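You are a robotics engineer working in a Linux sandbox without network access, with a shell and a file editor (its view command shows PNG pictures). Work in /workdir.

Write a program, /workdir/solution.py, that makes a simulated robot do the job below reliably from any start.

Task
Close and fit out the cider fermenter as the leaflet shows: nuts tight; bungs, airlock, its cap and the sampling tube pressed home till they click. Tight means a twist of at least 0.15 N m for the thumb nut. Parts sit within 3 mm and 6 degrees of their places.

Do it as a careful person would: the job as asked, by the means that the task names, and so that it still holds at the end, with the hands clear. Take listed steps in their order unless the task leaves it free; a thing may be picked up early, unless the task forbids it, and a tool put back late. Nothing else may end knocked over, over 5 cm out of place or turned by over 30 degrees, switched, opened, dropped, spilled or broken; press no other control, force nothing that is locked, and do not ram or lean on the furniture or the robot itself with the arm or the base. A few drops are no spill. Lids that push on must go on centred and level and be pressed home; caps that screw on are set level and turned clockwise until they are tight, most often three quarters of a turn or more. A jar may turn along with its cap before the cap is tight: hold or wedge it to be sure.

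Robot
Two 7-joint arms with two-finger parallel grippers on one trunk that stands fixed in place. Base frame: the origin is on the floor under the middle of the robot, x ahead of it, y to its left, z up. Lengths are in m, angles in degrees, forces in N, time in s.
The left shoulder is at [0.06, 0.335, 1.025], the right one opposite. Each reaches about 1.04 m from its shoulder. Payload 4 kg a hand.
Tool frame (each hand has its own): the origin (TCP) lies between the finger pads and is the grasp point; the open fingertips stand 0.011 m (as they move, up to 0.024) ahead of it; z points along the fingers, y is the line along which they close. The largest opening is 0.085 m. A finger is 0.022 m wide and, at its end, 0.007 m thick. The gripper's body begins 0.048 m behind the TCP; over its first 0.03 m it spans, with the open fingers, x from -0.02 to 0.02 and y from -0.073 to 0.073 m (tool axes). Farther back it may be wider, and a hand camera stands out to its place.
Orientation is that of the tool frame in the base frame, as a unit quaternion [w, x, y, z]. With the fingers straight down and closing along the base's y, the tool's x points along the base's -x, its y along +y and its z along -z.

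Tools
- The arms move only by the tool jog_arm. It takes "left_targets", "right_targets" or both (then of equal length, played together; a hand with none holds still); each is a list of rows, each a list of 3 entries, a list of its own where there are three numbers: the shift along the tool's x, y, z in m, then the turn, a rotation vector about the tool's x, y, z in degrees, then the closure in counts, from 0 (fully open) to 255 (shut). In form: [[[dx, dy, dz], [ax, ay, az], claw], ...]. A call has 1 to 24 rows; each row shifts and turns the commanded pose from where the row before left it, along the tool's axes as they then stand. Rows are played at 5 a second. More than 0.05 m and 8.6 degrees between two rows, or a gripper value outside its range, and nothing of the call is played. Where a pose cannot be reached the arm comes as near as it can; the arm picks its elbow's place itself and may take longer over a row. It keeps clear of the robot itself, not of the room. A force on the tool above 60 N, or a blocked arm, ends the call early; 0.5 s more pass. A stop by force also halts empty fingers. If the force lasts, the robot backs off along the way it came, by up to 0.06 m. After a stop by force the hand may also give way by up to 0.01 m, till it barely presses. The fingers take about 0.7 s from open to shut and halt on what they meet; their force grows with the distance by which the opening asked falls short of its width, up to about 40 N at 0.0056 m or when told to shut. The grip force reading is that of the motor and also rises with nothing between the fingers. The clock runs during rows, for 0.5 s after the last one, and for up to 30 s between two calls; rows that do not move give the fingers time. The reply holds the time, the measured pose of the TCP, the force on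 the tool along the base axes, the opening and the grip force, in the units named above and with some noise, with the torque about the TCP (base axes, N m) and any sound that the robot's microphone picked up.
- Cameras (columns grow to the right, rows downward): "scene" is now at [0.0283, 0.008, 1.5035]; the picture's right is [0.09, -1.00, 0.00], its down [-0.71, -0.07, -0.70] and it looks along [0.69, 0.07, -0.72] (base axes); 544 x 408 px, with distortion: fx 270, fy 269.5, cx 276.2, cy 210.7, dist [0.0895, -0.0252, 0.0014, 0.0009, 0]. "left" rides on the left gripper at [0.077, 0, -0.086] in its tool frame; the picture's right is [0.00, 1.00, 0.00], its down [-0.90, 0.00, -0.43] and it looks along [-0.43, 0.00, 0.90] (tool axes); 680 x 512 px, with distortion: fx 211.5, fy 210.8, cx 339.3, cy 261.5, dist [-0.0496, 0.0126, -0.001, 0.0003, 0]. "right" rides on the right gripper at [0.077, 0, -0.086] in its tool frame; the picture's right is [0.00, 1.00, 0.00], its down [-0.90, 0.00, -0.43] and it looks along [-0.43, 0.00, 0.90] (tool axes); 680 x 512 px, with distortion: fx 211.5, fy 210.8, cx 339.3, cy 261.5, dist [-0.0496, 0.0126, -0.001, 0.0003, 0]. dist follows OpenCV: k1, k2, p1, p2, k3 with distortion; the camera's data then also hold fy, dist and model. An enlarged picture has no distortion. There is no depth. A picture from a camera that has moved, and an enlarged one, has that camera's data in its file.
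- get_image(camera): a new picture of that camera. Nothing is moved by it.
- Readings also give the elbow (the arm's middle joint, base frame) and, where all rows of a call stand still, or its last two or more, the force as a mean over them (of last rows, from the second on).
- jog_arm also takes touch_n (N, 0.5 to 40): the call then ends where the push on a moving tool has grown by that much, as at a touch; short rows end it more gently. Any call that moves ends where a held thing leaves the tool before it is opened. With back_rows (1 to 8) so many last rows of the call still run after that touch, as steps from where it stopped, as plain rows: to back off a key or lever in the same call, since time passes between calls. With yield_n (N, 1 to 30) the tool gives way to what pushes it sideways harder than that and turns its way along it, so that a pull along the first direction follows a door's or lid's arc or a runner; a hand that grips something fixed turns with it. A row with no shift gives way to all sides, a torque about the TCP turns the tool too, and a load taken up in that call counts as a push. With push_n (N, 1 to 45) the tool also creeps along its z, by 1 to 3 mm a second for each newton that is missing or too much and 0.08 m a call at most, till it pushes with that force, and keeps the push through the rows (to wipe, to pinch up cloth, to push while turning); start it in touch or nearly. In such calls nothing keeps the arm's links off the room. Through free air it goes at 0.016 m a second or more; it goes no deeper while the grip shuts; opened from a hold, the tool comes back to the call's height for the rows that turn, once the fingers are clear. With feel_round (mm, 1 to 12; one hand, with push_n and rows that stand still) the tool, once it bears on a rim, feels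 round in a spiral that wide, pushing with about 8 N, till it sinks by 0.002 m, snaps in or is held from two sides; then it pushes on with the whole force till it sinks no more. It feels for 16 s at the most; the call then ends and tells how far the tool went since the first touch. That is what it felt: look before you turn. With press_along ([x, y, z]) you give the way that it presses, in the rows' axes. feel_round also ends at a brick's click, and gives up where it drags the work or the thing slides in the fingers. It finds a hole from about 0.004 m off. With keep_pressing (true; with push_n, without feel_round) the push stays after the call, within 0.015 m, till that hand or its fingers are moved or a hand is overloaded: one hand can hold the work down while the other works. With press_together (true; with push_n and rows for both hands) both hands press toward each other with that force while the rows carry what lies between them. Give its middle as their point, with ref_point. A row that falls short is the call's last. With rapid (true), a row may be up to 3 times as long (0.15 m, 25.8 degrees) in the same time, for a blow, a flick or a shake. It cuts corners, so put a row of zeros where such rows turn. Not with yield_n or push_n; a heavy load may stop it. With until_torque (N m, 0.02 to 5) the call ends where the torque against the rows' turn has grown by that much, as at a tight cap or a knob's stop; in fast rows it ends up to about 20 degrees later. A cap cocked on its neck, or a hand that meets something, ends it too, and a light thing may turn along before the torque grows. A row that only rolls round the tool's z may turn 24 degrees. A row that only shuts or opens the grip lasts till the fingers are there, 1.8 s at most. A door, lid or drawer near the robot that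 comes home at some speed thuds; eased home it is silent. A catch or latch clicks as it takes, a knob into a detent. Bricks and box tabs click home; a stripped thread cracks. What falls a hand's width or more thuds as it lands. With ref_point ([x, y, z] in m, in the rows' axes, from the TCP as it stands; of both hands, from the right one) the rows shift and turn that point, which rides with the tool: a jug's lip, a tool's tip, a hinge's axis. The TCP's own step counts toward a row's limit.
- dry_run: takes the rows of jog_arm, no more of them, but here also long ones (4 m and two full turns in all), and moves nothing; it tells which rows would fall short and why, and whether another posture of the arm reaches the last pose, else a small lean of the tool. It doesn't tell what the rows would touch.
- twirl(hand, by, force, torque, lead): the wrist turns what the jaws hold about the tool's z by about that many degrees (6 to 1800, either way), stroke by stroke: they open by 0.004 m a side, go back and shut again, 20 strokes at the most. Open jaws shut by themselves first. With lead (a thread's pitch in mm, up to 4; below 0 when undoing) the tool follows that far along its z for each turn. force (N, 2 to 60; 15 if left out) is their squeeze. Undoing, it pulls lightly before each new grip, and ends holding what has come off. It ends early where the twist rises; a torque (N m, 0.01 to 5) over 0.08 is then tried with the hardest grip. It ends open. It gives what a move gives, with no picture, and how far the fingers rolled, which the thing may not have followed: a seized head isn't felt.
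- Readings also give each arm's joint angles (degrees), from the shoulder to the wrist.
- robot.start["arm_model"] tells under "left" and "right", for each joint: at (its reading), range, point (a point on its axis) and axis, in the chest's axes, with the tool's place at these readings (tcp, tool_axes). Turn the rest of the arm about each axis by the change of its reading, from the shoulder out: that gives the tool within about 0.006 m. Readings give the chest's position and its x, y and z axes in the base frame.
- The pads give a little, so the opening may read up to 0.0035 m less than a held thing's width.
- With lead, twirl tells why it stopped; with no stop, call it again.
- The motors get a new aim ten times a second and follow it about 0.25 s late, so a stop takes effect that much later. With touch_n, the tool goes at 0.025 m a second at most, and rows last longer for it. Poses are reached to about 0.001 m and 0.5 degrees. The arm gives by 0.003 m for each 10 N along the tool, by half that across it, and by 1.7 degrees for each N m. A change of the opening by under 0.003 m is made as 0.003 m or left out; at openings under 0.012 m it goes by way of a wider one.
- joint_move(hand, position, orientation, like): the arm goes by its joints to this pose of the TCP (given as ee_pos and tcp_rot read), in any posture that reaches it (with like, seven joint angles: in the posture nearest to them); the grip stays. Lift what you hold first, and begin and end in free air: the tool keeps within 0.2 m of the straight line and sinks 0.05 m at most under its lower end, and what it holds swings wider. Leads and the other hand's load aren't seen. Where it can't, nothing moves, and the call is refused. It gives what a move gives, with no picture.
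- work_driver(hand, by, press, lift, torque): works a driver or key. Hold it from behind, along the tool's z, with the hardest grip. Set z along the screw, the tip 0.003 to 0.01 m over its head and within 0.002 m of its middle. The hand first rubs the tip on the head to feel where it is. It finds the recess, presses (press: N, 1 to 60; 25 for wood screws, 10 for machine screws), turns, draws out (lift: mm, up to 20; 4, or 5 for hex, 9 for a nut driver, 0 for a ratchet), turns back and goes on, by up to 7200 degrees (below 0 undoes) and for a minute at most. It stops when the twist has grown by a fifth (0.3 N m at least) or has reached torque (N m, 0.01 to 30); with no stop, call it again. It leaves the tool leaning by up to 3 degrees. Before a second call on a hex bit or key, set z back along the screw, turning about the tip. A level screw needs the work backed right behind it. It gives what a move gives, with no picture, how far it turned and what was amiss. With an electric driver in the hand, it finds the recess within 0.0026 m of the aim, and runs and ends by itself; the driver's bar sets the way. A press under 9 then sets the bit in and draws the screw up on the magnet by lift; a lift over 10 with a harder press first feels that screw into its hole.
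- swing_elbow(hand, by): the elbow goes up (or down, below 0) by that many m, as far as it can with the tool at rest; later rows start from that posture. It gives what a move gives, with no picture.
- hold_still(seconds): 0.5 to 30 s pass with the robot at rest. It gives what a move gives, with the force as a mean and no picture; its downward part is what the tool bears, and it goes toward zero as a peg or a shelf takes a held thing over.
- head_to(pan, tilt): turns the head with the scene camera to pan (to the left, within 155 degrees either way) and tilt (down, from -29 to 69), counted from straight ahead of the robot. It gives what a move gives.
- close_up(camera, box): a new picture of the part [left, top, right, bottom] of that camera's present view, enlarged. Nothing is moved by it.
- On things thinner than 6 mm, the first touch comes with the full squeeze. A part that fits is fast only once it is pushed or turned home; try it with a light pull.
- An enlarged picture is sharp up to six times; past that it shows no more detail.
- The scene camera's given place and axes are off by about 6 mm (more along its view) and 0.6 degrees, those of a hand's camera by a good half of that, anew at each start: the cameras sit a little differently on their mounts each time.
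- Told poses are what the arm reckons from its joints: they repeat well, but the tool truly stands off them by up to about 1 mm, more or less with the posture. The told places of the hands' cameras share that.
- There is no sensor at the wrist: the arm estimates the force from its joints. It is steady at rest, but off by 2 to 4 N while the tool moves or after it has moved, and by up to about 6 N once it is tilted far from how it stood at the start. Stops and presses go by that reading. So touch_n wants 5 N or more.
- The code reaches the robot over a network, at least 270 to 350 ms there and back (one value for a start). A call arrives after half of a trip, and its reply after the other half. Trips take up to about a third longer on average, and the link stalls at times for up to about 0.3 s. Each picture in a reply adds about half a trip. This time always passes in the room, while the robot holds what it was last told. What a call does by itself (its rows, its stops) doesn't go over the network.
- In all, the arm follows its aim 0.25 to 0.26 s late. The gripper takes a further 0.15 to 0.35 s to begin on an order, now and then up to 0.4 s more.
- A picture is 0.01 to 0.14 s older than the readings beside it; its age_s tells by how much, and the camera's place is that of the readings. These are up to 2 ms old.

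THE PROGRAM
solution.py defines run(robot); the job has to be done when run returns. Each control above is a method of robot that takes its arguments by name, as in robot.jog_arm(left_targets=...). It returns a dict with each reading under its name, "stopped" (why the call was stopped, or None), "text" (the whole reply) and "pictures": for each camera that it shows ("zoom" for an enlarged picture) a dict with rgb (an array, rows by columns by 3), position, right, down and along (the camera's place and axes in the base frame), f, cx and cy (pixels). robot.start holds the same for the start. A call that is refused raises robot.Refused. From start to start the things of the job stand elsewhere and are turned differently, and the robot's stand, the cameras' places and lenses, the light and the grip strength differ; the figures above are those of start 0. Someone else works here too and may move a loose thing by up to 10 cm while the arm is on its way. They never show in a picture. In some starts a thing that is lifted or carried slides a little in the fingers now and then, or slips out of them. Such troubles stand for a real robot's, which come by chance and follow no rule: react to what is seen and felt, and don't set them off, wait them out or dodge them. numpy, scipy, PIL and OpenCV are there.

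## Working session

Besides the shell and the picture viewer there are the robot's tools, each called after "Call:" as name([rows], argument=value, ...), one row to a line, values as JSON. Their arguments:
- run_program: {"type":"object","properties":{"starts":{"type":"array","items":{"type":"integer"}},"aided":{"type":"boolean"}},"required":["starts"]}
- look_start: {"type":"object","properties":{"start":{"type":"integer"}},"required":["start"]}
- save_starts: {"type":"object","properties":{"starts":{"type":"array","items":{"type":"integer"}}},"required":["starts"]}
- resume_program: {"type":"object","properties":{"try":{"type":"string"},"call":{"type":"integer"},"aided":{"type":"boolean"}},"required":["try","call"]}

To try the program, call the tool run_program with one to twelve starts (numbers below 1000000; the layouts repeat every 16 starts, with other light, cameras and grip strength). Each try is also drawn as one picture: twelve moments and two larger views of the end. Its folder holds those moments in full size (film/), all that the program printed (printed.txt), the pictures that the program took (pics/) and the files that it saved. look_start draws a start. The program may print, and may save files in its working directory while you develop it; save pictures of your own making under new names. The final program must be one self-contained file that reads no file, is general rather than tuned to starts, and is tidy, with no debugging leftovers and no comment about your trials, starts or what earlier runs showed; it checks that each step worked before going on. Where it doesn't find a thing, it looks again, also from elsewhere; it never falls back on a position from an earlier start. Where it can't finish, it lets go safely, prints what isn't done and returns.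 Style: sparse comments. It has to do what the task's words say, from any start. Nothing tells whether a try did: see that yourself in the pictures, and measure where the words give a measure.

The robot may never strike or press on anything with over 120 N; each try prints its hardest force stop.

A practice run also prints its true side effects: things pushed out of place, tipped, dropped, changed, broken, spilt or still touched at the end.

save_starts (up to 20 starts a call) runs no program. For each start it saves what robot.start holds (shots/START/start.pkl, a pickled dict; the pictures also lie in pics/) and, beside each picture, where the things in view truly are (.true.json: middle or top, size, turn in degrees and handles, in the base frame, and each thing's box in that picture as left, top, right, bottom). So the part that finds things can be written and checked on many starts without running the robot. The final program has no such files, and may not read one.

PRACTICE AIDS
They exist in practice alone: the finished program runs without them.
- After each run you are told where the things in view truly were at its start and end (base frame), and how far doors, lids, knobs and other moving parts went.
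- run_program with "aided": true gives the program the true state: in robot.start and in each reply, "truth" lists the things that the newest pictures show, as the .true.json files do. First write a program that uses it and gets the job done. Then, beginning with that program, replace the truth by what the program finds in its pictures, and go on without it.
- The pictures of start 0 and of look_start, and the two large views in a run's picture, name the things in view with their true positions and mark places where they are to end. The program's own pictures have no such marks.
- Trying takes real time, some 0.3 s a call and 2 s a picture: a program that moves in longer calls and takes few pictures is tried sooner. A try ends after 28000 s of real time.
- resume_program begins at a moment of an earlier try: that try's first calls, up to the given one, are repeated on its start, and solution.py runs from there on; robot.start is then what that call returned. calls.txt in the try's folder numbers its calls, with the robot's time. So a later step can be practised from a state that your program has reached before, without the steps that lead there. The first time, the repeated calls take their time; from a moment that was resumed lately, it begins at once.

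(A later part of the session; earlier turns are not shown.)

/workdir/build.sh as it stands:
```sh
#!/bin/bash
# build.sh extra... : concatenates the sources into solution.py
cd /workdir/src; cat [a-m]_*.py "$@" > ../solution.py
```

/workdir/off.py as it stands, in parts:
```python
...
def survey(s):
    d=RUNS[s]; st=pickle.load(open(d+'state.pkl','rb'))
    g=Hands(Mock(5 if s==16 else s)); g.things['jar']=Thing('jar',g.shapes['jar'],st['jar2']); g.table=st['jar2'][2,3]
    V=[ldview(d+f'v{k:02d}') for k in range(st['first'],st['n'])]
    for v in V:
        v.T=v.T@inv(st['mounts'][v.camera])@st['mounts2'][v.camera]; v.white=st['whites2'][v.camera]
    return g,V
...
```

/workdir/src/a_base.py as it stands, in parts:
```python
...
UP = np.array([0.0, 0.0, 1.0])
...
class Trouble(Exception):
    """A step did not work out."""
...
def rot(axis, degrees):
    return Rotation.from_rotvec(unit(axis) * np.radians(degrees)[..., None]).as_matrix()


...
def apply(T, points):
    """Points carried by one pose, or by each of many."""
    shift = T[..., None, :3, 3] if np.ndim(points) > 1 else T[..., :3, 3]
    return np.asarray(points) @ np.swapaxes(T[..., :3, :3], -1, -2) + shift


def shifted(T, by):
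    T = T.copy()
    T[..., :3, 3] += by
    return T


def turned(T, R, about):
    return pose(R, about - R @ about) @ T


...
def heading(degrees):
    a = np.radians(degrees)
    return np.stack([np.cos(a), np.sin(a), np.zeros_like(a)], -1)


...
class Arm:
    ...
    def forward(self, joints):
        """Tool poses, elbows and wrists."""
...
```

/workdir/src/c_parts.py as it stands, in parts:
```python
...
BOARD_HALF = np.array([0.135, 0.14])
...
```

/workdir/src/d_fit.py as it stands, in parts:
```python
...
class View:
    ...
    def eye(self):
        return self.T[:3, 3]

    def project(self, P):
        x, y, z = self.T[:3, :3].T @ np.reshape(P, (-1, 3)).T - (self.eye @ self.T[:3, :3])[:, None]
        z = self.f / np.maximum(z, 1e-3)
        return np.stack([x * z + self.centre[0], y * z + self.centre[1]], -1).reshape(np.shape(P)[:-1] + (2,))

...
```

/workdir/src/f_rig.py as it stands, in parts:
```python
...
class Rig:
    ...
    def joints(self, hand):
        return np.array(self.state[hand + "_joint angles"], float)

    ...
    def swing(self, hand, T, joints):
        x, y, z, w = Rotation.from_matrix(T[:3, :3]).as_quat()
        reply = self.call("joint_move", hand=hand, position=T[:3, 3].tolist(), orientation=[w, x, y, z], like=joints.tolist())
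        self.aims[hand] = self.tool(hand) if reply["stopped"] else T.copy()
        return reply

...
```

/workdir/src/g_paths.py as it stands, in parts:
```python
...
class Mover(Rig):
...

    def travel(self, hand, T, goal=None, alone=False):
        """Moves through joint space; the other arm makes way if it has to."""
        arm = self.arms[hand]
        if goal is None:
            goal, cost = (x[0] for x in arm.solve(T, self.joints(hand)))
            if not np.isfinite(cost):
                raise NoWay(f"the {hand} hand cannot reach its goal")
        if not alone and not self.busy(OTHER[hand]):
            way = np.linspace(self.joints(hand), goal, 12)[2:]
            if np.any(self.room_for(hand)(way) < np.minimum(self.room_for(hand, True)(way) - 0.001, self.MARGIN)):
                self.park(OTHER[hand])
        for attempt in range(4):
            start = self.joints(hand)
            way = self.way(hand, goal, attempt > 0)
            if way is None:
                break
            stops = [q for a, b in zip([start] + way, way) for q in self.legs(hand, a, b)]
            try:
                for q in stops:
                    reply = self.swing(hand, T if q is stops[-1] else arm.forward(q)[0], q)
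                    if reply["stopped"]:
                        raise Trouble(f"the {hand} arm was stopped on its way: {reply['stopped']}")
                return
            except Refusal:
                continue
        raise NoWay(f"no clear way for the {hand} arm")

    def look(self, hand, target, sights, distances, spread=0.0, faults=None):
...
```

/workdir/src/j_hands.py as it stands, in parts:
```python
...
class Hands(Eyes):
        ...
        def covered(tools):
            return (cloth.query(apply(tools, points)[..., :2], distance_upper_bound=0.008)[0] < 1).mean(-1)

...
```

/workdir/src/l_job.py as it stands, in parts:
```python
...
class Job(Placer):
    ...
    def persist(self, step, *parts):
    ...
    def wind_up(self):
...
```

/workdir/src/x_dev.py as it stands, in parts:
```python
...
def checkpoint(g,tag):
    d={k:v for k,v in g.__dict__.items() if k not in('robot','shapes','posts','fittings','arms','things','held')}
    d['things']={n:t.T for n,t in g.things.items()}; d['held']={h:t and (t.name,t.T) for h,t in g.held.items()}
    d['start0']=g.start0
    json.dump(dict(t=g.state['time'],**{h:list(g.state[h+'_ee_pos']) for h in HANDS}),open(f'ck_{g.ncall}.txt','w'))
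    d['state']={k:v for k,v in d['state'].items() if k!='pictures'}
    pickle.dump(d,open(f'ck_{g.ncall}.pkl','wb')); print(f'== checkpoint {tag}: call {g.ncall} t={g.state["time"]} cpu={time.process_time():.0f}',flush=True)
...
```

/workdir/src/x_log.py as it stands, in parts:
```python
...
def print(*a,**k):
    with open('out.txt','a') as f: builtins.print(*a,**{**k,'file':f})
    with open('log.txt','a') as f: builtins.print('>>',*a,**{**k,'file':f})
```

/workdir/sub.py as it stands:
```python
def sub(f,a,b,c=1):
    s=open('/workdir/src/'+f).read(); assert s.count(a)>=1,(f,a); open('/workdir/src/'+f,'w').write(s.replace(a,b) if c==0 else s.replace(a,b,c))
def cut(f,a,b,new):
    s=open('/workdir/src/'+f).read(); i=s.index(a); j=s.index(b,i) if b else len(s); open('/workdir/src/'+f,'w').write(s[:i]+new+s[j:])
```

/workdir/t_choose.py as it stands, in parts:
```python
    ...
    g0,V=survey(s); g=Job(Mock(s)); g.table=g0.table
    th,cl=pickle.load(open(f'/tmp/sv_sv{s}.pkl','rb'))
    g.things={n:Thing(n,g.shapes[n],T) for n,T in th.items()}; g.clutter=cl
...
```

Call:
resume_program(try="028_start85", call=230, aided=true)

```text
start 85: the program ran to its end; ended at 749 s after 27 calls; force stops 0; side effects: wj thumb nut1 is still touched; picture: runs/029_start85/film.png
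truly, at the start (base frame, m): cider fermenter middle [0.668, 0.11, 0.828], turned -92.0 degrees; seal ring middle [0.809, -0.214, 0.754], turned -177.0 degrees; fermenter lid middle [0.775, 0.407, 0.771], turned -97.0 degrees; airlock bell middle [0.746, -0.335, 0.757], turned -105.0 degrees; thermometer middle [0.638, 0.007, 0.798], turned 37.0 degrees; thumb nut middle [0.605, 0.275, 0.749], turned -21.0 degrees; thumb nut middle [0.724, 0.261, 0.751], turned 179.0 degrees; red bung middle [0.651, 0.529, 0.764], turned -97.0 degrees; blue bung middle [0.644, 0.478, 0.764], turned -97.0 degrees; yellow bung middle [0.535, 0.549, 0.753], turned 33.0 degrees; airlock body middle [0.755, -0.04, 0.766], turned -119.0 degrees; airlock cap middle [0.553, -0.265, 0.762], turned 100.0 degrees; sampling tube middle [0.702, -0.061, 0.81], turned -95.0 degrees; airlock board middle [0.694, -0.156, 0.78], turned -95.0 degrees; lid board middle [0.731, 0.413, 0.752], turned -97.0 degrees
truly, at the end (base frame, m): cider fermenter middle [0.669, 0.111, 0.828], turned -92.0 degrees; seal ring middle [0.657, 0.113, 0.89], turned -152.0 degrees; fermenter lid middle [0.671, 0.111, 0.905], turned -92.0 degrees; airlock bell middle [0.746, -0.335, 0.757], turned -105.0 degrees; thermometer middle [0.638, 0.007, 0.798], turned 37.0 degrees; thumb nut middle [0.66, 0.194, 0.912], turned 101.0 degrees; thumb nut middle [0.652, 0.027, 0.967], turned -10.0 degrees; red bung middle [0.651, 0.529, 0.764], turned -97.0 degrees; blue bung middle [0.644, 0.478, 0.764], turned -97.0 degrees; yellow bung middle [0.535, 0.549, 0.753], turned 33.0 degrees; airlock body middle [0.755, -0.04, 0.766], turned -119.0 degrees; airlock cap middle [0.553, -0.265, 0.762], turned 100.0 degrees; sampling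 tube middle [0.702, -0.061, 0.81], turned -95.0 degrees; airlock board middle [0.694, -0.156, 0.78], turned -95.0 degrees
/workdir/runs/028_start85/ck_230.pkl 1.7055041018245745 688.7 [[0.7964, 0.1983, 1.016], [0.5002, -0.5202, 1.1023]]
[0, 0, 0, 0, 0, 0, 15] True [-0.  0. -1.  1.  0. -1.  0.] back
[0, 0, 0, 0, 0, 0, 30] True [-0.  1. -1. -1.  1.  1.  0.] back
[0, 0, 0, 0, 0, 0, 60] True [-0.  0. -2.  0.  2. -0. -0.] back
[0, 0, 0, 0, 0, 0, 120] False  
[0, 0, 0, 0, 0, 0, -60] True [ 0. -0.  1.  1. -1. -1.  0.] back
[15, 0, 0, 0, 0, 0, 0] True [-0.  1. -1. -1.  1.  0.  0.] back
[0, -8, 0, 0, 0, 0, 0] True [ 0.  1.  2. -1. -1.  0.  0.] back
[0, -15, 0, 30, 0, 0, 0] True [ 1.  0.  2. -0. -1. -0.  1.] back
[0, 0, 0, 0, 15, 0, 0] True [ 0.  0.  2. -0. -2. -0.  0.] back
[16, -2, -3, 16, 28, 6, 0] True [ 1.  0.  4.  0. -3. -1.  1.] back
[16, -2, -3, 16, 28, 6, 30] False  
[16, -2, -3, 16, 28, 6, 72] False  
1 True [ 17.  62. -11.  14.  23.  94. -26.] 0.0248
2 True [ 22.  62. -14.  19.  32.  95.  -7.] 0.0248
3 True [ 28.  62. -13.  21.  37.  97.  14.] 0.0248
4 True [ 33.  62. -12.  26.  42.  97.  34.] 0.0248
5 True [ 38.  62. -14.  29.  50.  99.  54.] 0.0248
6 True [ 43.  63. -16.  32.  58. 101.  74.] 0.0248
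```

```bash
cd /workdir && cat > /tmp/e2.py <<'EOF'
from sub import *
sub('g_paths.py','''            try:
                for q in stops:
                    reply = self.swing(hand, T if q is stops[-1] else arm.forward(q)[0], q)
                    if reply["stopped"]:
                        raise Trouble(f"the {hand} arm was stopped on its way: {reply['stopped']}")
                return
            except Refusal:
                continue
''','''            with suppress(Refusal):
                for q in stops[:-1]:
                    self.stride(hand, arm.forward(q)[0], q)
                return self.stride(hand, T, goal)
''')
sub('g_paths.py','''    def travel(self, hand, T, goal=None, alone=False):''','''    def stride(self, hand, T, goal):
        """One leg of a way; a leg that the robot does not accept whole is gone in halves."""
        half = (self.joints(hand) + goal) / 2
        try:
            stopped = self.swing(hand, T, goal)["stopped"]
        except Refusal:
            if np.abs(goal - half).max() < 8:
                raise
            self.stride(hand, self.arms[hand].forward(half)[0], half)
            return self.stride(hand, T, goal)
        if stopped:
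            raise Trouble(f"the {hand} arm was stopped on its way: {stopped}")

    def travel(self, hand, T, goal=None, alone=False):''')
EOF
PYTHONPATH=/workdir python3 /tmp/e2.py; ./lg 027_start76 61 65 260;  ./lg 028_start83 59 65 260; ./lg 028_start62 394 399 260
```

```text
#61 jog right {} rows=1 t=165.3 p=[0.7573, -0.3265, 0.8017] q=[-4, 70, -18, 33, 16, 79, 40] F=[-0.8, 0.5, 1.3] gap=0.0217 | 
#62 jog right {'touch_n': 7} rows=9 t=168.0 p=[0.757, -0.3268, 0.7769] q=[-4, 71, -17, 35, 16, 76, 40] F=[-1.2, 2.2, 0.8] gap=0.0217 | 
#63 jog right {} rows=2 t=169.8 p=[0.757, -0.3266, 0.7771] q=[-4, 71, -17, 34, 16, 76, 40] F=[-1.4, 2.4, 0.9] gap=0.0109 | 
>>    seize right ('seal ring', 0.0109) # 63
#64 jog right {} rows=2 t=171.4 p=[0.7569, -0.3266, 0.7905] q=[-4, 70, -17, 34, 16, 77, 40] F=[-1.5, 2.2, -1.4] gap=0.0 | stopped in row 2 (right hand): the held thing left the tool
>> Trouble: the seal ring slipped out of the fingers.
>>       at check_load:1974 < lift_out:1964 < take:1982 < fetch:1993 < install:2442 Trouble call 64
>> == checkpoint trouble: call 64 t=171.4 cpu=57
#65 hold_still  {'seconds': 1.0}
#59 jog right {} rows=1 t=173.4 p=[0.7866, -0.2403, 0.806] q=[1, 72, -16, 27, 9, 77, 22] F=[1.6, -0.4, 0.5] gap=0.0212 | 
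#60 jog right {'touch_n': 7} rows=9 t=176.1 p=[0.7881, -0.2379, 0.7805] q=[1, 74, -16, 28, 9, 75, 22] F=[2.2, -0.9, 0.2] gap=0.0212 | 
#61 jog right {} rows=2 t=177.8 p=[0.7881, -0.2379, 0.7809] q=[1, 74, -16, 28, 9, 75, 22] F=[2.2, -0.9, 0.6] gap=0.0108 | 
>>    seize right ('seal ring', 0.0108) # 61
#62 jog right {} rows=3 t=179.2 p=[0.788, -0.2375, 0.8011] q=[1, 73, -16, 26, 9, 77, 22] F=[1.5, -0.9, -0.1] gap=0.0108 | 
#63 jog right {} rows=7 t=182.4 p=[0.7478, -0.2368, 0.8044] q=[-1, 64, -17, 46, 9, 66, 20] F=[1.6, 0.4, -0.8] gap=0.0108 | 
#64 jog right {} rows=4 t=184.1 p=[0.6953, -0.2365, 0.8343] q=[-2, 54, -17, 63, 9, 60, 18] F=[2.0, -0.6, 0.3] gap=0.0 | stopped in row 4 (right hand): the held thing left the tool
>> Trouble: the seal ring slipped out of the fingers.
>>       at check_load:1974 < lift_out:1970 < take:1982 < fetch:1993 < install:2451 Trouble call 64
>> == checkpoint trouble: call 64 t=184.1 cpu=63
#65 hold_still  {'seconds': 1.0}
#394 jog left {} rows=1 t=1208.7 p=[0.6577, -0.0276, 0.7997] q=[26, 56, -17, 71, 37, 40, -5] F=[-1.5, -1.5, -0.1] gap=0.0422 | 
#395 jog left {'touch_n': 7} rows=9 t=1211.4 p=[0.6665, -0.0285, 0.7757] q=[26, 58, -16, 70, 37, 39, -5] F=[-1.7, -0.7, -0.5] gap=0.0422 | 
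#396 jog left {} rows=2 t=1213.2 p=[0.6671, -0.0291, 0.7764] q=[26, 58, -17, 69, 37, 39, -4] F=[-0.1, -1.0, 0.4] gap=0.0319 | 
>>    seize left ('airlock body', 0.0319) # 396
#397 jog left {} rows=2 t=1214.4 p=[0.6669, -0.0293, 0.7908] q=[26, 57, -18, 69, 36, 41, -3] F=[-1.1, -0.2, -0.1] gap=0.0319 | 
#398 jog left {} rows=5 t=1216.2 p=[0.667, -0.0577, 0.8417] q=[28, 56, -19, 62, 34, 49, -1] F=[-0.5, -1.9, 0.6] gap=0.0 | stopped in row 5 (left hand): the held thing left the tool
>> Trouble: the airlock body slipped out of the fingers.
>>       at check_load:1974 < lift_out:1970 < take:1982 < fetch:1993 < install:2451 Trouble call 398
>> == checkpoint trouble: call 398 t=1216.2 cpu=140
#399 hold_still  {'seconds': 1.0}
```

```bash
cd /workdir && cat > src/x_t8.py <<'EOF'
def main(g,res):
    dice=np.random.default_rng(int(abs(g.state['left_ee_pos'][0])*1e4))
    try:
        g.persist(g.survey)
        for name in list(g.fittings)[:3]:
            jar=g.things['jar'].T
            move=shifted(turned(np.eye(4),rot(UP,dice.uniform(-20,20)),jar[:3,3]),dice.uniform(0.03,0.09)*heading(dice.uniform(0,360)))
            for n in ('jar',*g.fitted): g.things[n].T=move@g.things[n].T
            print('BELIEF SHIFTED',(g.things['jar'].T-jar)[:3,3])
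            g.persist(g.install,name); checkpoint(g,name)
    except Trouble as e: print('GIVING UP',e)
    g.wind_up()
    builtins.print('fitted',len(g.fitted),'troubles',getattr(g,'troubles',0),g.doubts,'t',g.state['time'],'cpu',round(time.process_time()))
EOF
./build.sh x_log.py x_dev.py x_t8.py; grep -h "is not where it was" runs/02[0-8]_start*/out.txt | sort | uniq -c
```

```text
      1 Trouble: the airlock body is not where it was.
      1 Trouble: the airlock cap is not where it was.
      2 Trouble: the first nut is not where it was.
      6 Trouble: the second nut is not where it was.
      1 Trouble: the thermometer is not where it was.
```

Call:
run_program(starts=[96,99,105,110], aided=true)

```text
start 96: the program ran to its end; ended at 1843 s after 806 calls; force stops 0; side effects: wj thumb nut0 on the floor; picture: runs/030_start96/film.png
truly, at the start (base frame, m): cider fermenter middle [0.728, 0.057, 0.828], turned -101.0 degrees; seal ring middle [0.881, -0.321, 0.752], turned -46.0 degrees; fermenter lid middle [0.805, 0.382, 0.771], turned -90.0 degrees; airlock bell middle [0.708, -0.318, 0.767], turned 42.0 degrees; thermometer middle [0.69, -0.217, 0.761], turned 20.0 degrees; thumb nut middle [0.729, 0.204, 0.749], turned 153.0 degrees; thumb nut middle [0.567, 0.232, 0.749], turned 67.0 degrees; red bung middle [0.666, 0.488, 0.764], turned -90.0 degrees; blue bung middle [0.666, 0.436, 0.764], turned -90.0 degrees; yellow bung middle [0.668, 0.533, 0.753], turned 108.0 degrees; airlock body middle [0.584, 0.055, 0.756], turned -51.0 degrees; airlock cap middle [0.728, -0.395, 0.76], turned -177.0 degrees; sampling tube middle [0.714, -0.154, 0.81], turned -76.0 degrees
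truly, at the end (base frame, m): cider fermenter middle [0.719, 0.059, 0.828], turned -105.0 degrees; seal ring middle [0.707, 0.063, 0.89], turned -25.0 degrees; fermenter lid middle [0.721, 0.059, 0.904], turned -105.0 degrees; airlock bell middle [0.708, -0.318, 0.767], turned 42.0 degrees; thermometer middle [0.69, -0.217, 0.761], turned 20.0 degrees; thumb nut middle [1.087, -0.542, 0.009], turned 78.0 degrees; thumb nut middle [0.567, 0.232, 0.749], turned 67.0 degrees; red bung middle [0.666, 0.488, 0.764], turned -90.0 degrees; blue bung middle [0.666, 0.436, 0.764], turned -90.0 degrees; yellow bung middle [0.668, 0.533, 0.753], turned 108.0 degrees; airlock body middle [0.584, 0.055, 0.756], turned -51.0 degrees; airlock cap middle [0.728, -0.395, 0.76], turned -177.0 degrees; sampling tube middle [0.714, -0.154, 0.81], turned -76.0 degrees
fitted 2 troubles 11 [] t 1843.3 cpu 349

start 99: the program ran to its end; ended at 1074 s after 460 calls; force stops 1, the hardest at 69 N; side effects: wj seal on the floor; picture: runs/030_start99/film.png
truly, at the start (base frame, m): cider fermenter middle [0.665, 0.078, 0.828], turned -84.0 degrees; seal ring middle [0.812, -0.285, 0.754], turned 66.0 degrees; fermenter lid middle [0.744, 0.375, 0.771], turned -90.0 degrees; airlock bell middle [0.624, -0.249, 0.767], turned -110.0 degrees; thermometer middle [0.727, -0.146, 0.756], turned -162.0 degrees; thumb nut middle [0.815, 0.202, 0.749], turned 143.0 degrees; thumb nut middle [0.521, 0.191, 0.749], turned 28.0 degrees; red bung middle [0.605, 0.48, 0.764], turned -90.0 degrees; blue bung middle [0.605, 0.428, 0.764], turned -90.0 degrees; yellow bung middle [0.548, 0.541, 0.753], turned -120.0 degrees; airlock body middle [0.84, -0.066, 0.756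], turned 88.0 degrees; airlock cap middle [0.608, -0.377, 0.762], turned 57.0 degrees; sampling tube middle [0.66, -0.172, 0.81], turned -86.0 degrees; airlock board middle [0.668, -0.267, 0.78], turned -86.0 degrees
truly, at the end (base frame, m): cider fermenter middle [0.633, 0.069, 0.819], turned -132.0 degrees; seal ring middle [0.262, 0.005, 0.035], turned 43.0 degrees; fermenter lid middle [0.573, 0.12, 0.822], turned -133.0 degrees; airlock bell middle [0.624, -0.249, 0.767], turned -110.0 degrees; thermometer middle [0.727, -0.146, 0.756], turned -162.0 degrees; thumb nut middle [0.815, 0.202, 0.749], turned 143.0 degrees; thumb nut middle [0.744, 0.551, 0.749], turned -53.0 degrees; red bung middle [0.606, 0.485, 0.764], turned -91.0 degrees; blue bung middle [0.605, 0.433, 0.764], turned -91.0 degrees; yellow bung middle [0.548, 0.541, 0.753], turned -120.0 degrees; airlock body middle [0.84, -0.066, 0.756], turned 88.0 degrees; airlock cap middle [0.608, -0.377, 0.762], turned 57.0 degrees; sampling tube middle [0.66, -0.172, 0.81], turned -86.0 degrees; lid board middle [0.699, 0.379, 0.752], turned -91.0 degrees
fitted 2 troubles 11 [] t 1073.6 cpu 163

start 105: the program ran to its end; ended at 2370 s after 986 calls; force stops 0; side effects: wj thumb nut0 on the floor; picture: runs/030_start105/film.png
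truly, at the start (base frame, m): cider fermenter middle [0.708, 0.106, 0.828], turned -114.0 degrees; seal ring middle [0.843, -0.249, 0.752], turned -59.0 degrees; fermenter lid middle [0.759, 0.413, 0.771], turned -96.0 degrees; airlock bell middle [0.649, -0.291, 0.767], turned -23.0 degrees; thermometer middle [0.715, -0.144, 0.761], turned 174.0 degrees; thumb nut middle [0.619, 0.274, 0.749], turned -72.0 degrees; thumb nut middle [0.567, 0.302, 0.759], turned 27.0 degrees; red bung middle [0.633, 0.533, 0.764], turned -96.0 degrees; blue bung middle [0.627, 0.482, 0.764], turned -96.0 degrees; yellow bung middle [0.539, 0.546, 0.753], turned -69.0 degrees; airlock body middle [0.53, 0.05, 0.756], turned -125.0 degrees; airlock cap middle [0.519, -0.237, 0.757], turned 65.0 degrees; sampling tube middle [0.666, -0.126, 0.81], turned -83.0 degrees
truly, at the end (base frame, m): cider fermenter middle [0.708, 0.106, 0.828], turned -114.0 degrees; seal ring middle [0.696, 0.111, 0.89], turned -1.0 degrees; fermenter lid middle [0.71, 0.105, 0.904], turned -114.0 degrees; airlock bell middle [0.649, -0.291, 0.767], turned -23.0 degrees; thermometer middle [0.715, -0.144, 0.761], turned 174.0 degrees; thumb nut middle [1.256, 1.037, 0.012], turned 59.0 degrees; thumb nut middle [0.567, 0.302, 0.759], turned 27.0 degrees; red bung middle [0.633, 0.533, 0.764], turned -96.0 degrees; blue bung middle [0.627, 0.482, 0.764], turned -96.0 degrees; yellow bung middle [0.539, 0.546, 0.753], turned -69.0 degrees; airlock body middle [0.53, 0.05, 0.756], turned -125.0 degrees; airlock cap middle [0.519, -0.237, 0.757], turned 65.0 degrees; sampling tube middle [0.666, -0.126, 0.81], turned -83.0 degrees; lid board middle [0.715, 0.418, 0.752], turned -96.0 degrees
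fitted 2 troubles 11 [] t 2369.8 cpu 581

start 110: the program ran to its end; ended at 1041 s after 418 calls; force stops 2, the hardest at 95 N; side effects: none; picture: runs/030_start110/film.png
truly, at the start (base frame, m): cider fermenter middle [0.69, 0.145, 0.828], turned -91.0 degrees; seal ring middle [0.83, -0.278, 0.754], turned 120.0 degrees; fermenter lid middle [0.751, 0.426, 0.771], turned -94.0 degrees; airlock bell middle [0.511, -0.228, 0.757], turned -25.0 degrees; thermometer middle [0.925, -0.136, 0.751], turned 1.0 degrees; thumb nut middle [0.659, 0.302, 0.759], turned 102.0 degrees; thumb nut middle [0.575, 0.288, 0.752], turned 37.0 degrees; red bung middle [0.619, 0.541, 0.764], turned -94.0 degrees; blue bung middle [0.615, 0.489, 0.764], turned -94.0 degrees; yellow bung middle [0.518, 0.55, 0.753], turned 100.0 degrees; airlock body middle [0.675, -0.03, 0.756], turned 37.0 degrees; airlock cap middle [0.595, -0.268, 0.762], turned -118.0 degrees; sampling tube middle [0.72, -0.12, 0.81], turned -99.0 degrees; airlock board middle [0.706, -0.214, 0.78], turned -99.0 degrees
truly, at the end (base frame, m): cider fermenter middle [0.694, 0.132, 0.828], turned -91.0 degrees; seal ring middle [0.681, 0.133, 0.89], turned 178.0 degrees; fermenter lid middle [0.696, 0.132, 0.905], turned -91.0 degrees; airlock bell middle [0.511, -0.228, 0.757], turned -25.0 degrees; thermometer middle [0.926, -0.136, 0.751], turned 1.0 degrees; thumb nut middle [0.683, 0.215, 0.912], turned 18.0 degrees; thumb nut middle [0.575, 0.288, 0.752], turned 37.0 degrees; red bung middle [0.619, 0.541, 0.764], turned -94.0 degrees; blue bung middle [0.615, 0.489, 0.764], turned -94.0 degrees; yellow bung middle [0.518, 0.55, 0.753], turned 100.0 degrees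; airlock body middle [0.675, -0.03, 0.756], turned 37.0 degrees; airlock cap middle [0.595, -0.268, 0.762], turned -118.0 degrees; sampling tube middle [0.72, -0.12, 0.81], turned -98.0 degrees; lid board middle [0.707, 0.429, 0.752], turned -94.0 degrees
fitted 3 troubles 9 [] t 1041.2 cpu 133
```

```bash
cd /workdir; for s in 96 99; do echo "=== $s"; grep -vE "^   (choose|press)|checkpoint trouble" runs/030_start$s/out.txt | cut -c1-170 | head -75; done
```

```text
=== 96
BELIEF SHIFTED [-0.0193  0.0415  0.    ]
   locate seal ring [ 0.882 -0.321  0.752] m0.56 err [ 1.1 -0.3  0.3] tilt 7/8 # 55
   seize right ('seal ring', 0.0099) # 63
seal ring right 0.0099 lean 31 175.3
Trouble: the jar could not be made out.
      at register:2154 < measure:2230 < line_up:2254 < enter:2286 < install:2466 JarLost call 75
seal ring right 0.0099 lean 35 215.9
  p[90, 92] place [0.58 0.65] sh [0.5, 0.3] part [0.87 0.81] off [ 2.5 -0.1  4.1] [-1.3 -7.1  0. ] u0.15
  p[94, 95] place [0.64 0.63] sh [0.4, 0.3] part [0.87 0.84] off [-0.1 -0.2  0.1] [ 0.2 -0.2 -0. ] u0.13
  p[98, 99] place [0.63 0.66] sh [0.4, 0.4] part [0.85 0.76] off [ 0.2  0.4 -0.1] [ 0.1 -0.1 -0. ] u0.13
   entered seal ring [0.1 2.4 0.2]
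   inspect seal ring [102, 103] [0.77 0.83] [1.27 1.71] [ 0.3 -0.4  0.2]
   is_home seal ring True err [ 0.3 -0.  -0.4] tilt 0/0 # 103
== checkpoint seal ring: call 103 t=249.5 cpu=64
BELIEF SHIFTED [0.053  0.0101 0.    ]
   locate lid [0.805 0.382 0.773] m0.85 err [-0.4 -0.4  1.6] tilt 0/0 # 140
   seize left ('lid', 0.026) # 147
lid left 0.026 lean 14 345.9
Trouble: the jar could not be made out.
      at register:2154 < measure:2230 < line_up:2254 < enter:2286 < install:2466 JarLost call 156
lid left 0.026 lean 35 381.1
  p[168, 170] place [0.   0.64] sh [0.0, 1.1] part [0.72 0.79] off [-1.2 -4.2 -1.8] [-4.3  1.6  5.6] u0.15
  p[172, 173] place [0.   0.69] sh [0.0, 0.9] part [0.74 0.79] off [-0.7 -0.  -0.1] [-0.   0.   0.1] u0.14
  p[175, 176] place [0.   0.68] sh [0.0, 1.0] part [0.73 0.78] off [ 0.3  0.1 -0.1] [-0.  -0.1 -0.1] u0.14
  p[179, 180] place [0.55 0.78] sh [0.6, 1.0] part [0.74 0.74] off [ 0.3  0.1 -0.1] [-0.1  0.1  0.1] u0.14
   entered lid [0.5 0.2 0.2]
   inspect lid [183, 184] [0.82 0.77] [1.77 1.92] [0.4 0.4 0.2]
   is_home lid True err [ 0.3 -0.4  1.2] tilt 0/0 # 184
== checkpoint lid: call 184 t=419.2 cpu=84
BELIEF SHIFTED [0.0301 0.0491 0.    ]
   locate first nut [0.73  0.204 0.749] m0.57 err [ 0.6 -0.  -0.4] tilt 1/0 # 190
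   seize left ('first nut', 0.0252) # 198
first nut left 0.0252 lean 34 460.5
Trouble: the left arm was stopped on its way: stopped (left hand): the held thing left the tool; the commanded pose is now the measured one.
      at stride:1264 < travel:1286 < stand_off:1894 < bring:2210 < install:2464 Trouble call 202
   find first nut [0.8496 0.255  0.7588] # 210
   locate first nut [0.85  0.255 0.758] m0.61 err [ 0.7 -0.3 -1.4] tilt 179/180 # 216
   seize left ('first nut', 0.0267) # 224
   seize right ('first nut', 0.026) # 244
   pass_over left 0.026 # 246
first nut right 0.026 lean 45 553.0
Trouble: the jar could not be made out.
      at register:2154 < measure:2230 < line_up:2254 < enter:2286 < install:2466 JarLost call 254
   put_down right  # 262
Trouble: the first nut was not found.
      at find:1737 < w:2644 < locate:1776 < w:2644 < fetch:1999 < install:2460 Trouble call 343
Trouble: the first nut was not found.
      at find:1737 < w:2644 < locate:1763 < w:2644 < fetch:1999 < install:2460 Trouble call 405
Trouble: the first nut was not found.
      at find:1737 < w:2644 < locate:1763 < w:2644 < fetch:1999 < install:2460 Trouble call 469
Trouble: the first nut was not found.
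      at find:1737 < w:2644 < locate:1763 < w:2644 < fetch:1999 < install:2460 Trouble call 534
Trouble: the first nut was not found.
      at find:1737 < w:2644 < locate:1763 < w:2644 < fetch:1999 < install:2460 Trouble call 597
   find first nut [ 0.6333 -0.654   0.7412] # 662
Trouble: the first nut was not found.
      at find:1737 < w:2644 < locate:1776 < w:2644 < fetch:1999 < install:2460 Trouble call 741
Trouble: the first nut was not found.
      at find:1737 < w:2644 < locate:1763 < w:2644 < fetch:1999 < install:2460 Trouble call 804
GIVING UP it failed too often
=== 99
BELIEF SHIFTED [-0.0339  0.0789  0.    ]
   locate seal ring [ 0.812 -0.285  0.753] m0.79 err [-0.2  0.5 -0.9] tilt 9/9 # 54
   seize right ('seal ring', 0.0099) # 63
seal ring right 0.0099 lean 8 172.1
Trouble: the jar could not be made out.
      at register:2154 < measure:2230 < line_up:2254 < enter:2286 < install:2466 JarLost call 75
seal ring right 0.0099 lean 35 217.4
  p[90, 92] place [0.61 0.67] sh [0.4, 0.3] part [0.74 0.91] off [ 2.   0.8 -2.2] [0.7 1.8 0. ] u0.15
  p[94, 95] place [0.68 0.72] sh [0.2, 0.2] part [0.8  0.88] off [-0.3 -0.  -0.4] [ 0.   0.1 -0. ] u0.14
  p[98, 99] place [0.68 0.7 ] sh [0.3, 0.1] part [0.79 0.61] off [-0.   0.2  0.4] [ 0.5 -0.5 -0. ] u0.14
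   entered seal ring [0.4 2.9 0.7]
   inspect seal ring [102, 103] [0.9  0.82] [1.39 1.79] [ 0.6 -0.4  0.2]
   is_home seal ring True err [-0.7 -0.1 -0.9] tilt 0/0 # 103
== checkpoint seal ring: call 103 t=251.4 cpu=61
BELIEF SHIFTED [-0.0165  0.0785  0.    ]
   locate lid [0.744 0.375 0.772] m0.88 err [-0.4 -0.   0.9] tilt 0/0 # 142
   seize left ('lid', 0.0252) # 149
lid left 0.0252 lean 0 346.8
Trouble: the jar could not be made out.
      at register:2154 < measure:2230 < line_up:2254 < enter:2286 < install:2466 JarLost call 158
lid left 0.0252 lean 35 383.0
  p[171, 173] place [0.76 0.74] sh [1.1, 0.6] part [0.7  0.69] off [-0.2 -0.1  0.8] [-0.   0.1 -0.3] u0.16
  p[175, 176] place [0.76 0.73] sh [0.4, 0.4] part [0.75 0.7 ] off [ 0.4  0.1 -0.9] [-0.  -0.1  0.1] u0.14
  p[179, 180] place [0.6  0.85] sh [0.4, 0.5] part [0.7  0.72] off [-0.1 -0.3  0.2] [-0.  -0.  -0.1] u0.14
   entered lid [0.2 0.2 0.2]
   inspect lid [183, 184] [0.72 0.7 ] [1.82 1.92] [0.5 0.4 0.3]
   is_home lid True err [-0.4  0.1 -0.3] tilt 0/0 # 184
== checkpoint lid: call 184 t=418.5 cpu=79
BELIEF SHIFTED [0.0838 0.0143 0.    ]
Trouble: the left arm was stopped on its way: stopped (left hand): the force on the tool passed its limit at 69 N (the readings are from after the stop); the commanded po
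      at stride:1264 < travel:1285 < look:1317 < watch:1705 < locate:1768 < w:2644 < fetch:1999 < install:2460 Trouble call 187
Trouble: the first nut could not be made out.
      at locate:1782 < w:2644 < fetch:1999 < install:2460 Trouble call 202
   find first nut [0.5901 0.2141 0.7501] # 246
   locate first nut [0.59  0.214 0.75 ] m0.60 err [ 0.4 -0.1 -1.4] tilt 47/45 # 251
   seize left ('first nut', 0.0252) # 259
first nut left 0.0252 lean 36 597.6
Trouble: the jar could not be made out.
      at register:2154 < measure:2230 < line_up:2254 < enter:2286 < install:2466 JarLost call 268
first nut left 0.0252 lean 35 642.4
Trouble: the jar could not be made out.
      at register:2154 < measure:2230 < line_up:2254 < enter:2286 < install:2466 JarLost call 287
   put_down left  # 295
   locate first nut [0.723 0.551 0.748] m0.59 err [-0.8  0.4 -0.9] tilt 1/0 # 309
   seize left ('first nut', 0.0267) # 316
first nut left 0.0267 lean 5 733.0
Trouble: the jar could not be made out.
      at register:2154 < measure:2230 < line_up:2254 < enter:2286 < install:2466 JarLost call 324
first nut left 0.0267 lean 35 772.2
Trouble: the jar could not be made out.
      at register:2154 < measure:2230 < line_up:2254 < enter:2286 < install:2466 JarLost call 341
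   put_down left  # 351
   locate first nut [ 0.593 -0.064  0.75 ] m0.59 err [-0.6  0.  -1.2] tilt 48/45 # 365
   seize left ('first nut', 0.0267) # 376
first nut left 0.0267 lean 14 873.9
Trouble: the jar could not be made out.
      at register:2154 < measure:2230 < line_up:2254 < enter:2286 < install:2466 JarLost call 387
first nut left 0.0267 lean 35 928.6
Trouble: the jar could not be made out.
      at register:2154 < measure:2230 < line_up:2254 < enter:2286 < install:2466 JarLost call 406
   put_down left  # 415
   locate first nut [0.746 0.548 0.748] m0.54 err [ 0.3 -0.3 -1.2] tilt 1/0 # 430
   seize left ('first nut', 0.0248) # 439
first nut left 0.0248 lean 4 1031.1
Trouble: the jar could not be made out.
      at register:2154 < measure:2230 < line_up:2254 < enter:2286 < install:2466 JarLost call 448
GIVING UP it failed too often
   put_down left  # 455
```

```bash
cd /workdir && for s in 105 110; do echo "=== $s"; grep -vE "^   (choose|press)|checkpoint trouble|^  p\[" runs/030_start$s/out.txt | cut -c1-150 | awk '/BELIEF/{n++} n>=3 || /Trouble|BELIEF/' | head -34; done; ./lg 030_start96 254 268 200
```

```text
=== 105
BELIEF SHIFTED [-0.0068 -0.0492  0.    ]
Trouble: the jar could not be made out.
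BELIEF SHIFTED [-0.0239  0.0859  0.    ]
Trouble: the jar could not be made out.
BELIEF SHIFTED [-0.0057  0.0403  0.    ]
   locate first nut [0.619 0.274 0.748] m0.54 err [ 0.1  0.3 -1.2] tilt 0/0 # 191
   seize left ('first nut', 0.026) # 199
first nut left 0.026 lean 9 455.2
Trouble: the jar could not be made out.
      at register:2154 < measure:2230 < line_up:2254 < enter:2286 < install:2466 JarLost call 208
first nut left 0.026 lean 35 492.2
Trouble: the left arm was stopped on its way: stopped (left hand): the held thing left the tool; the commanded pose is now the measured one.
      at stride:1264 < stride:1261 < travel:1286 < stand_off:1894 < bring:2210 < install:2464 Trouble call 215
   find first nut [0.6172 0.4355 0.7491] # 259
   find first nut [0.4929 0.0024 0.7556] # 268
   find first nut [ 0.8236 -0.2397  0.7561] # 276
   find first nut [ 1.0586 -0.5578  0.7507] # 284
Trouble: the first nut could not be made out.
      at locate:1782 < w:2644 < fetch:1999 < install:2460 Trouble call 284
   find first nut [0.616  0.4344 0.7509] # 325
   find first nut [0.6179 0.4314 0.7547] # 369
   find first nut [0.6168 0.4232 0.7504] # 412
Trouble: the first nut could not be made out.
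      at locate:1782 < w:2644 < fetch:1999 < install:2460 Trouble call 412
   find first nut [0.619  0.4313 0.7405] # 458
   find first nut [0.6189 0.4382 0.7493] # 499
   find first nut [0.6237 0.4252 0.7492] # 544
Trouble: the first nut could not be made out.
      at locate:1782 < w:2644 < fetch:1999 < install:2460 Trouble call 544
   find first nut [0.6205 0.4284 0.7546] # 590
   find first nut [0.6152 0.428  0.7513] # 634
   find first nut [0.6174 0.4367 0.7503] # 679
Trouble: the first nut could not be made out.
      at locate:1782 < w:2644 < fetch:1999 < install:2460 Trouble call 679
=== 110
BELIEF SHIFTED [-0.0018 -0.0397  0.    ]
Trouble: the seal ring slipped out of the fingers.
      at check_load:1983 < lift_out:1975 < take:1991 < fetch:2002 < install:2460 Trouble call 66
Trouble: the seal ring slipped out of the fingers.
      at check_load:1983 < lift_out:1975 < take:1991 < fetch:2002 < install:2460 Trouble call 118
Trouble: the jar could not be made out.
Trouble: the seal ring cannot change hands.
      at pass_over:2089 < w:2644 < install:2462 Trouble call 189
BELIEF SHIFTED [ 0.0589 -0.0131  0.    ]
Trouble: the jar could not be made out.
BELIEF SHIFTED [ 0.0383 -0.0804  0.    ]
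Trouble: the left arm was stopped on its way: stopped (left hand): the force on the tool passed its limit at 95 N (the readings are from after the sto
      at stride:1264 < travel:1286 < look:1317 < watch:1705 < locate:1768 < w:2644 < fetch:1999 < install:2460 Trouble call 315
Trouble: the left arm was stopped on its way: stopped (left hand): the force on the tool passed its limit at 60 N (the readings are from after the sto
      at stride:1264 < travel:1286 < look:1317 < watch:1705 < locate:1768 < w:2644 < fetch:1999 < install:2460 Trouble call 317
   locate first nut [0.658 0.302 0.758] m0.54 err [-0.8  0.3 -1.3] tilt 1/0 # 323
Trouble: the fingers missed the first nut.
      at seize:1933 < w:2644 < take:1988 < fetch:2002 < install:2460 Trouble call 333
   locate first nut [0.694 0.347 0.757] m0.58 err [-0.4 -0.4 -1.8] tilt 1/0 # 344
   seize left ('first nut', 0.026) # 351
first nut left 0.026 lean 1 715.6
Trouble: the jar could not be made out.
      at register:2154 < measure:2230 < line_up:2254 < enter:2286 < install:2466 JarLost call 360
   put_down left  # 368
   locate first nut [0.777 0.25  0.747] m0.53 err [-0.1 -0.6 -1.5] tilt 1/0 # 379
   seize left ('first nut', 0.0252) # 386
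first nut left 0.0252 lean 5 789.1
   entered first nut [1.  6.2 0.4]
   twirl stops so far: 2, the hardest at 95 N ; fingers rolled: 900.0 ; strokes: 6 4.1 4.3
   twirl stops so far: 2, the hardest at 95 N ; fingers rolled: 710.0 ; strokes: 5 1.3 4.3
   twirl stops so far: 2, the hardest at 95 N ; fingers rolled: 579.0 ; strokes: 6 ; stopped: the twist at the wrist rose to the torque asked for -0.3
   inspect first nut [411] [0.58] [0.96 0.96] [ 1.8 -3.4  2.5]
   inspect first nut [414, 417] [0.65 0.55] [1.66 2.  ] [ 0.9 -0.4  1.3]
   is_home first nut True err [ 0.3  0.  -0.8] tilt 1/0 # 417
#254 close_up  {'camera': 'left', 
>> Trouble: the jar could not be made out.
>>       at register:2154 < measure:2230 < line_up:2254 < enter:2286 < install:2466 JarLost call 254
>> == checkpoint trouble: call 254 t=567.3 cpu=97
#255 hold_still  {'seconds': 1.0}
#256 jog right {} rows=1 t=572.7 p=[0.7515, 0.1873, 0.9564] q=[33, 63, -15, 30, 15, 53, -3] F=[0.5, -1.3, 1.1] gap=0.026 | 
#257 jm right {to [0.81, 0.081, 1.0], } rows=0 t=574.5 p=[0.8104, 0.0812, 0.9997] q=[21, 57, -19, 37, 12, 48, 8] F=[1.0, 0.3, 1.0] gap=0.026 | 
#258 jm right {to [0.772, -0.534, 0.822], } rows=0 t=578.3 p=[0.772, -0.5338, 0.8213] q=[-41, 60, -34, 72, 13, 26, 33] F=[0.0, -1.6, 3.4] gap=0.0252 | 
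#259 jog right {} rows=4 t=579.9 p=[0.7726, -0.534, 0.7914] q=[-41, 63, -34, 72, 14, 23, 34] F=[-1.5, -1.8, 2.3] gap=0.0252 | 
#260 jog right {'touch_n': 6} rows=11 t=582.9 p=[0.7728, -0.5338, 0.7713] q=[-40, 65, -33, 72, 14, 21, 34] F=[-1.9, 0.2, 5.5] gap=0.0252 | 
#261 jog right {} rows=2 t=584.6 p=[0.7724, -0.5338, 0.7705] q=[-40, 65, -33, 72, 14, 21, 34] F=[-1.4, -1.6, 2.9] gap=0.0372 | 
#262 jog right {} rows=5 t=586.4 p=[0.7441, -0.5402, 0.8117] q=[-44, 59, -35, 78, 13, 22, 35] F=[1.0, -0.8, 1.4] gap=0.0372 | heard: thud
>>    put_down right  # 262
#263 jm left {to [0.5, 0.52, 1.101], } rows=0 t=594.9 p=[0.4999, 0.5208, 1.1008] q=[-96, 23, -76, 97, 0, 50, 42] F=[-0.8, 1.3, -1.7] gap=0.0853 | 
#264 jm right {to [0.5, -0.52, 1.101], } rows=0 t=598.3 p=[0.4999, -0.5202, 1.1009] q=[-97, 23, -77, 97, 0, 50, 42] F=[-0.3, -1.8, 1.7] gap=0.0372 | 
#265 jm left {to [0.66, 0.232, 1.098], } rows=0 t=602.1 p=[0.6591, 0.2326, 1.0978] q=[-35, 33, -50, 76, -3, 54, 30] F=[-1.2, -1.0, -2.8] gap=0.0853 | 
#266 close_up  {'camera': 'left', 
#267 jm left {to [0.653, 0.09, 1.128], } rows=0 t=605.9 p=[0.653, 0.0906, 1.1284] q=[10, 38, -41, 49, 39, 84, 42] F=[-1.9, 0.2, -1.6] gap=0.0853 | 
#268 close_up  {'camera': 'left', 
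```

```bash
cd /workdir && cat > t_edge.py <<'EOF'
from off import *
ims=[]
for s in range(16):
    g,V=survey(s); th,cl=pickle.load(open(f'/tmp/sv_sv{s}.pkl','rb'))
    cell=0.004; X,Y=np.meshgrid(np.arange(1.15,0.35,-cell),np.arange(0.8,-0.8,-cell),indexing='ij'); P=np.stack([X,Y,0*X+g.table],-1)
    st=[]
    for v in V:
        uv=v.project(P).astype(np.float32); m=cv2.remap(v.rgb[:,:,::-1],uv[...,0],uv[...,1],cv2.INTER_LINEAR).astype(np.float32)
        ok=cv2.remap((~v.covered(v.hands)).astype(np.uint8),uv[...,0],uv[...,1],cv2.INTER_NEAREST)>0
        m[~ok]=np.nan; st.append(m)
    import warnings; warnings.simplefilter('ignore')
    im=np.nan_to_num(np.nanmedian(st,0)).astype(np.uint8).copy()
    C=np.vstack([apply(th[b],np.array([[x,y,0] for x in(-1,1) for y in(-1,1)])*[*BOARD_HALF,0]) for b in g.BOARDS])
    px=lambda p:(int((0.8-p[1])/cell),int((1.15-p[0])/cell))
    cv2.rectangle(im,px((0.58,0.55)),px((0.82,-0.55)),(0,0,255),1)
    cv2.polylines(im,[cv2.convexHull(np.array([px(c) for c in C],np.int32))],True,(0,255,0),1)
    cv2.putText(im,str(s),(3,14),0,0.5,(0,255,255),1); ims.append(im)
cv2.imwrite('/tmp/edge.png',np.vstack([np.hstack(ims[k:k+4]) for k in range(0,16,4)]))
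EOF
./py t_edge.py
```

```text
(no output)
```

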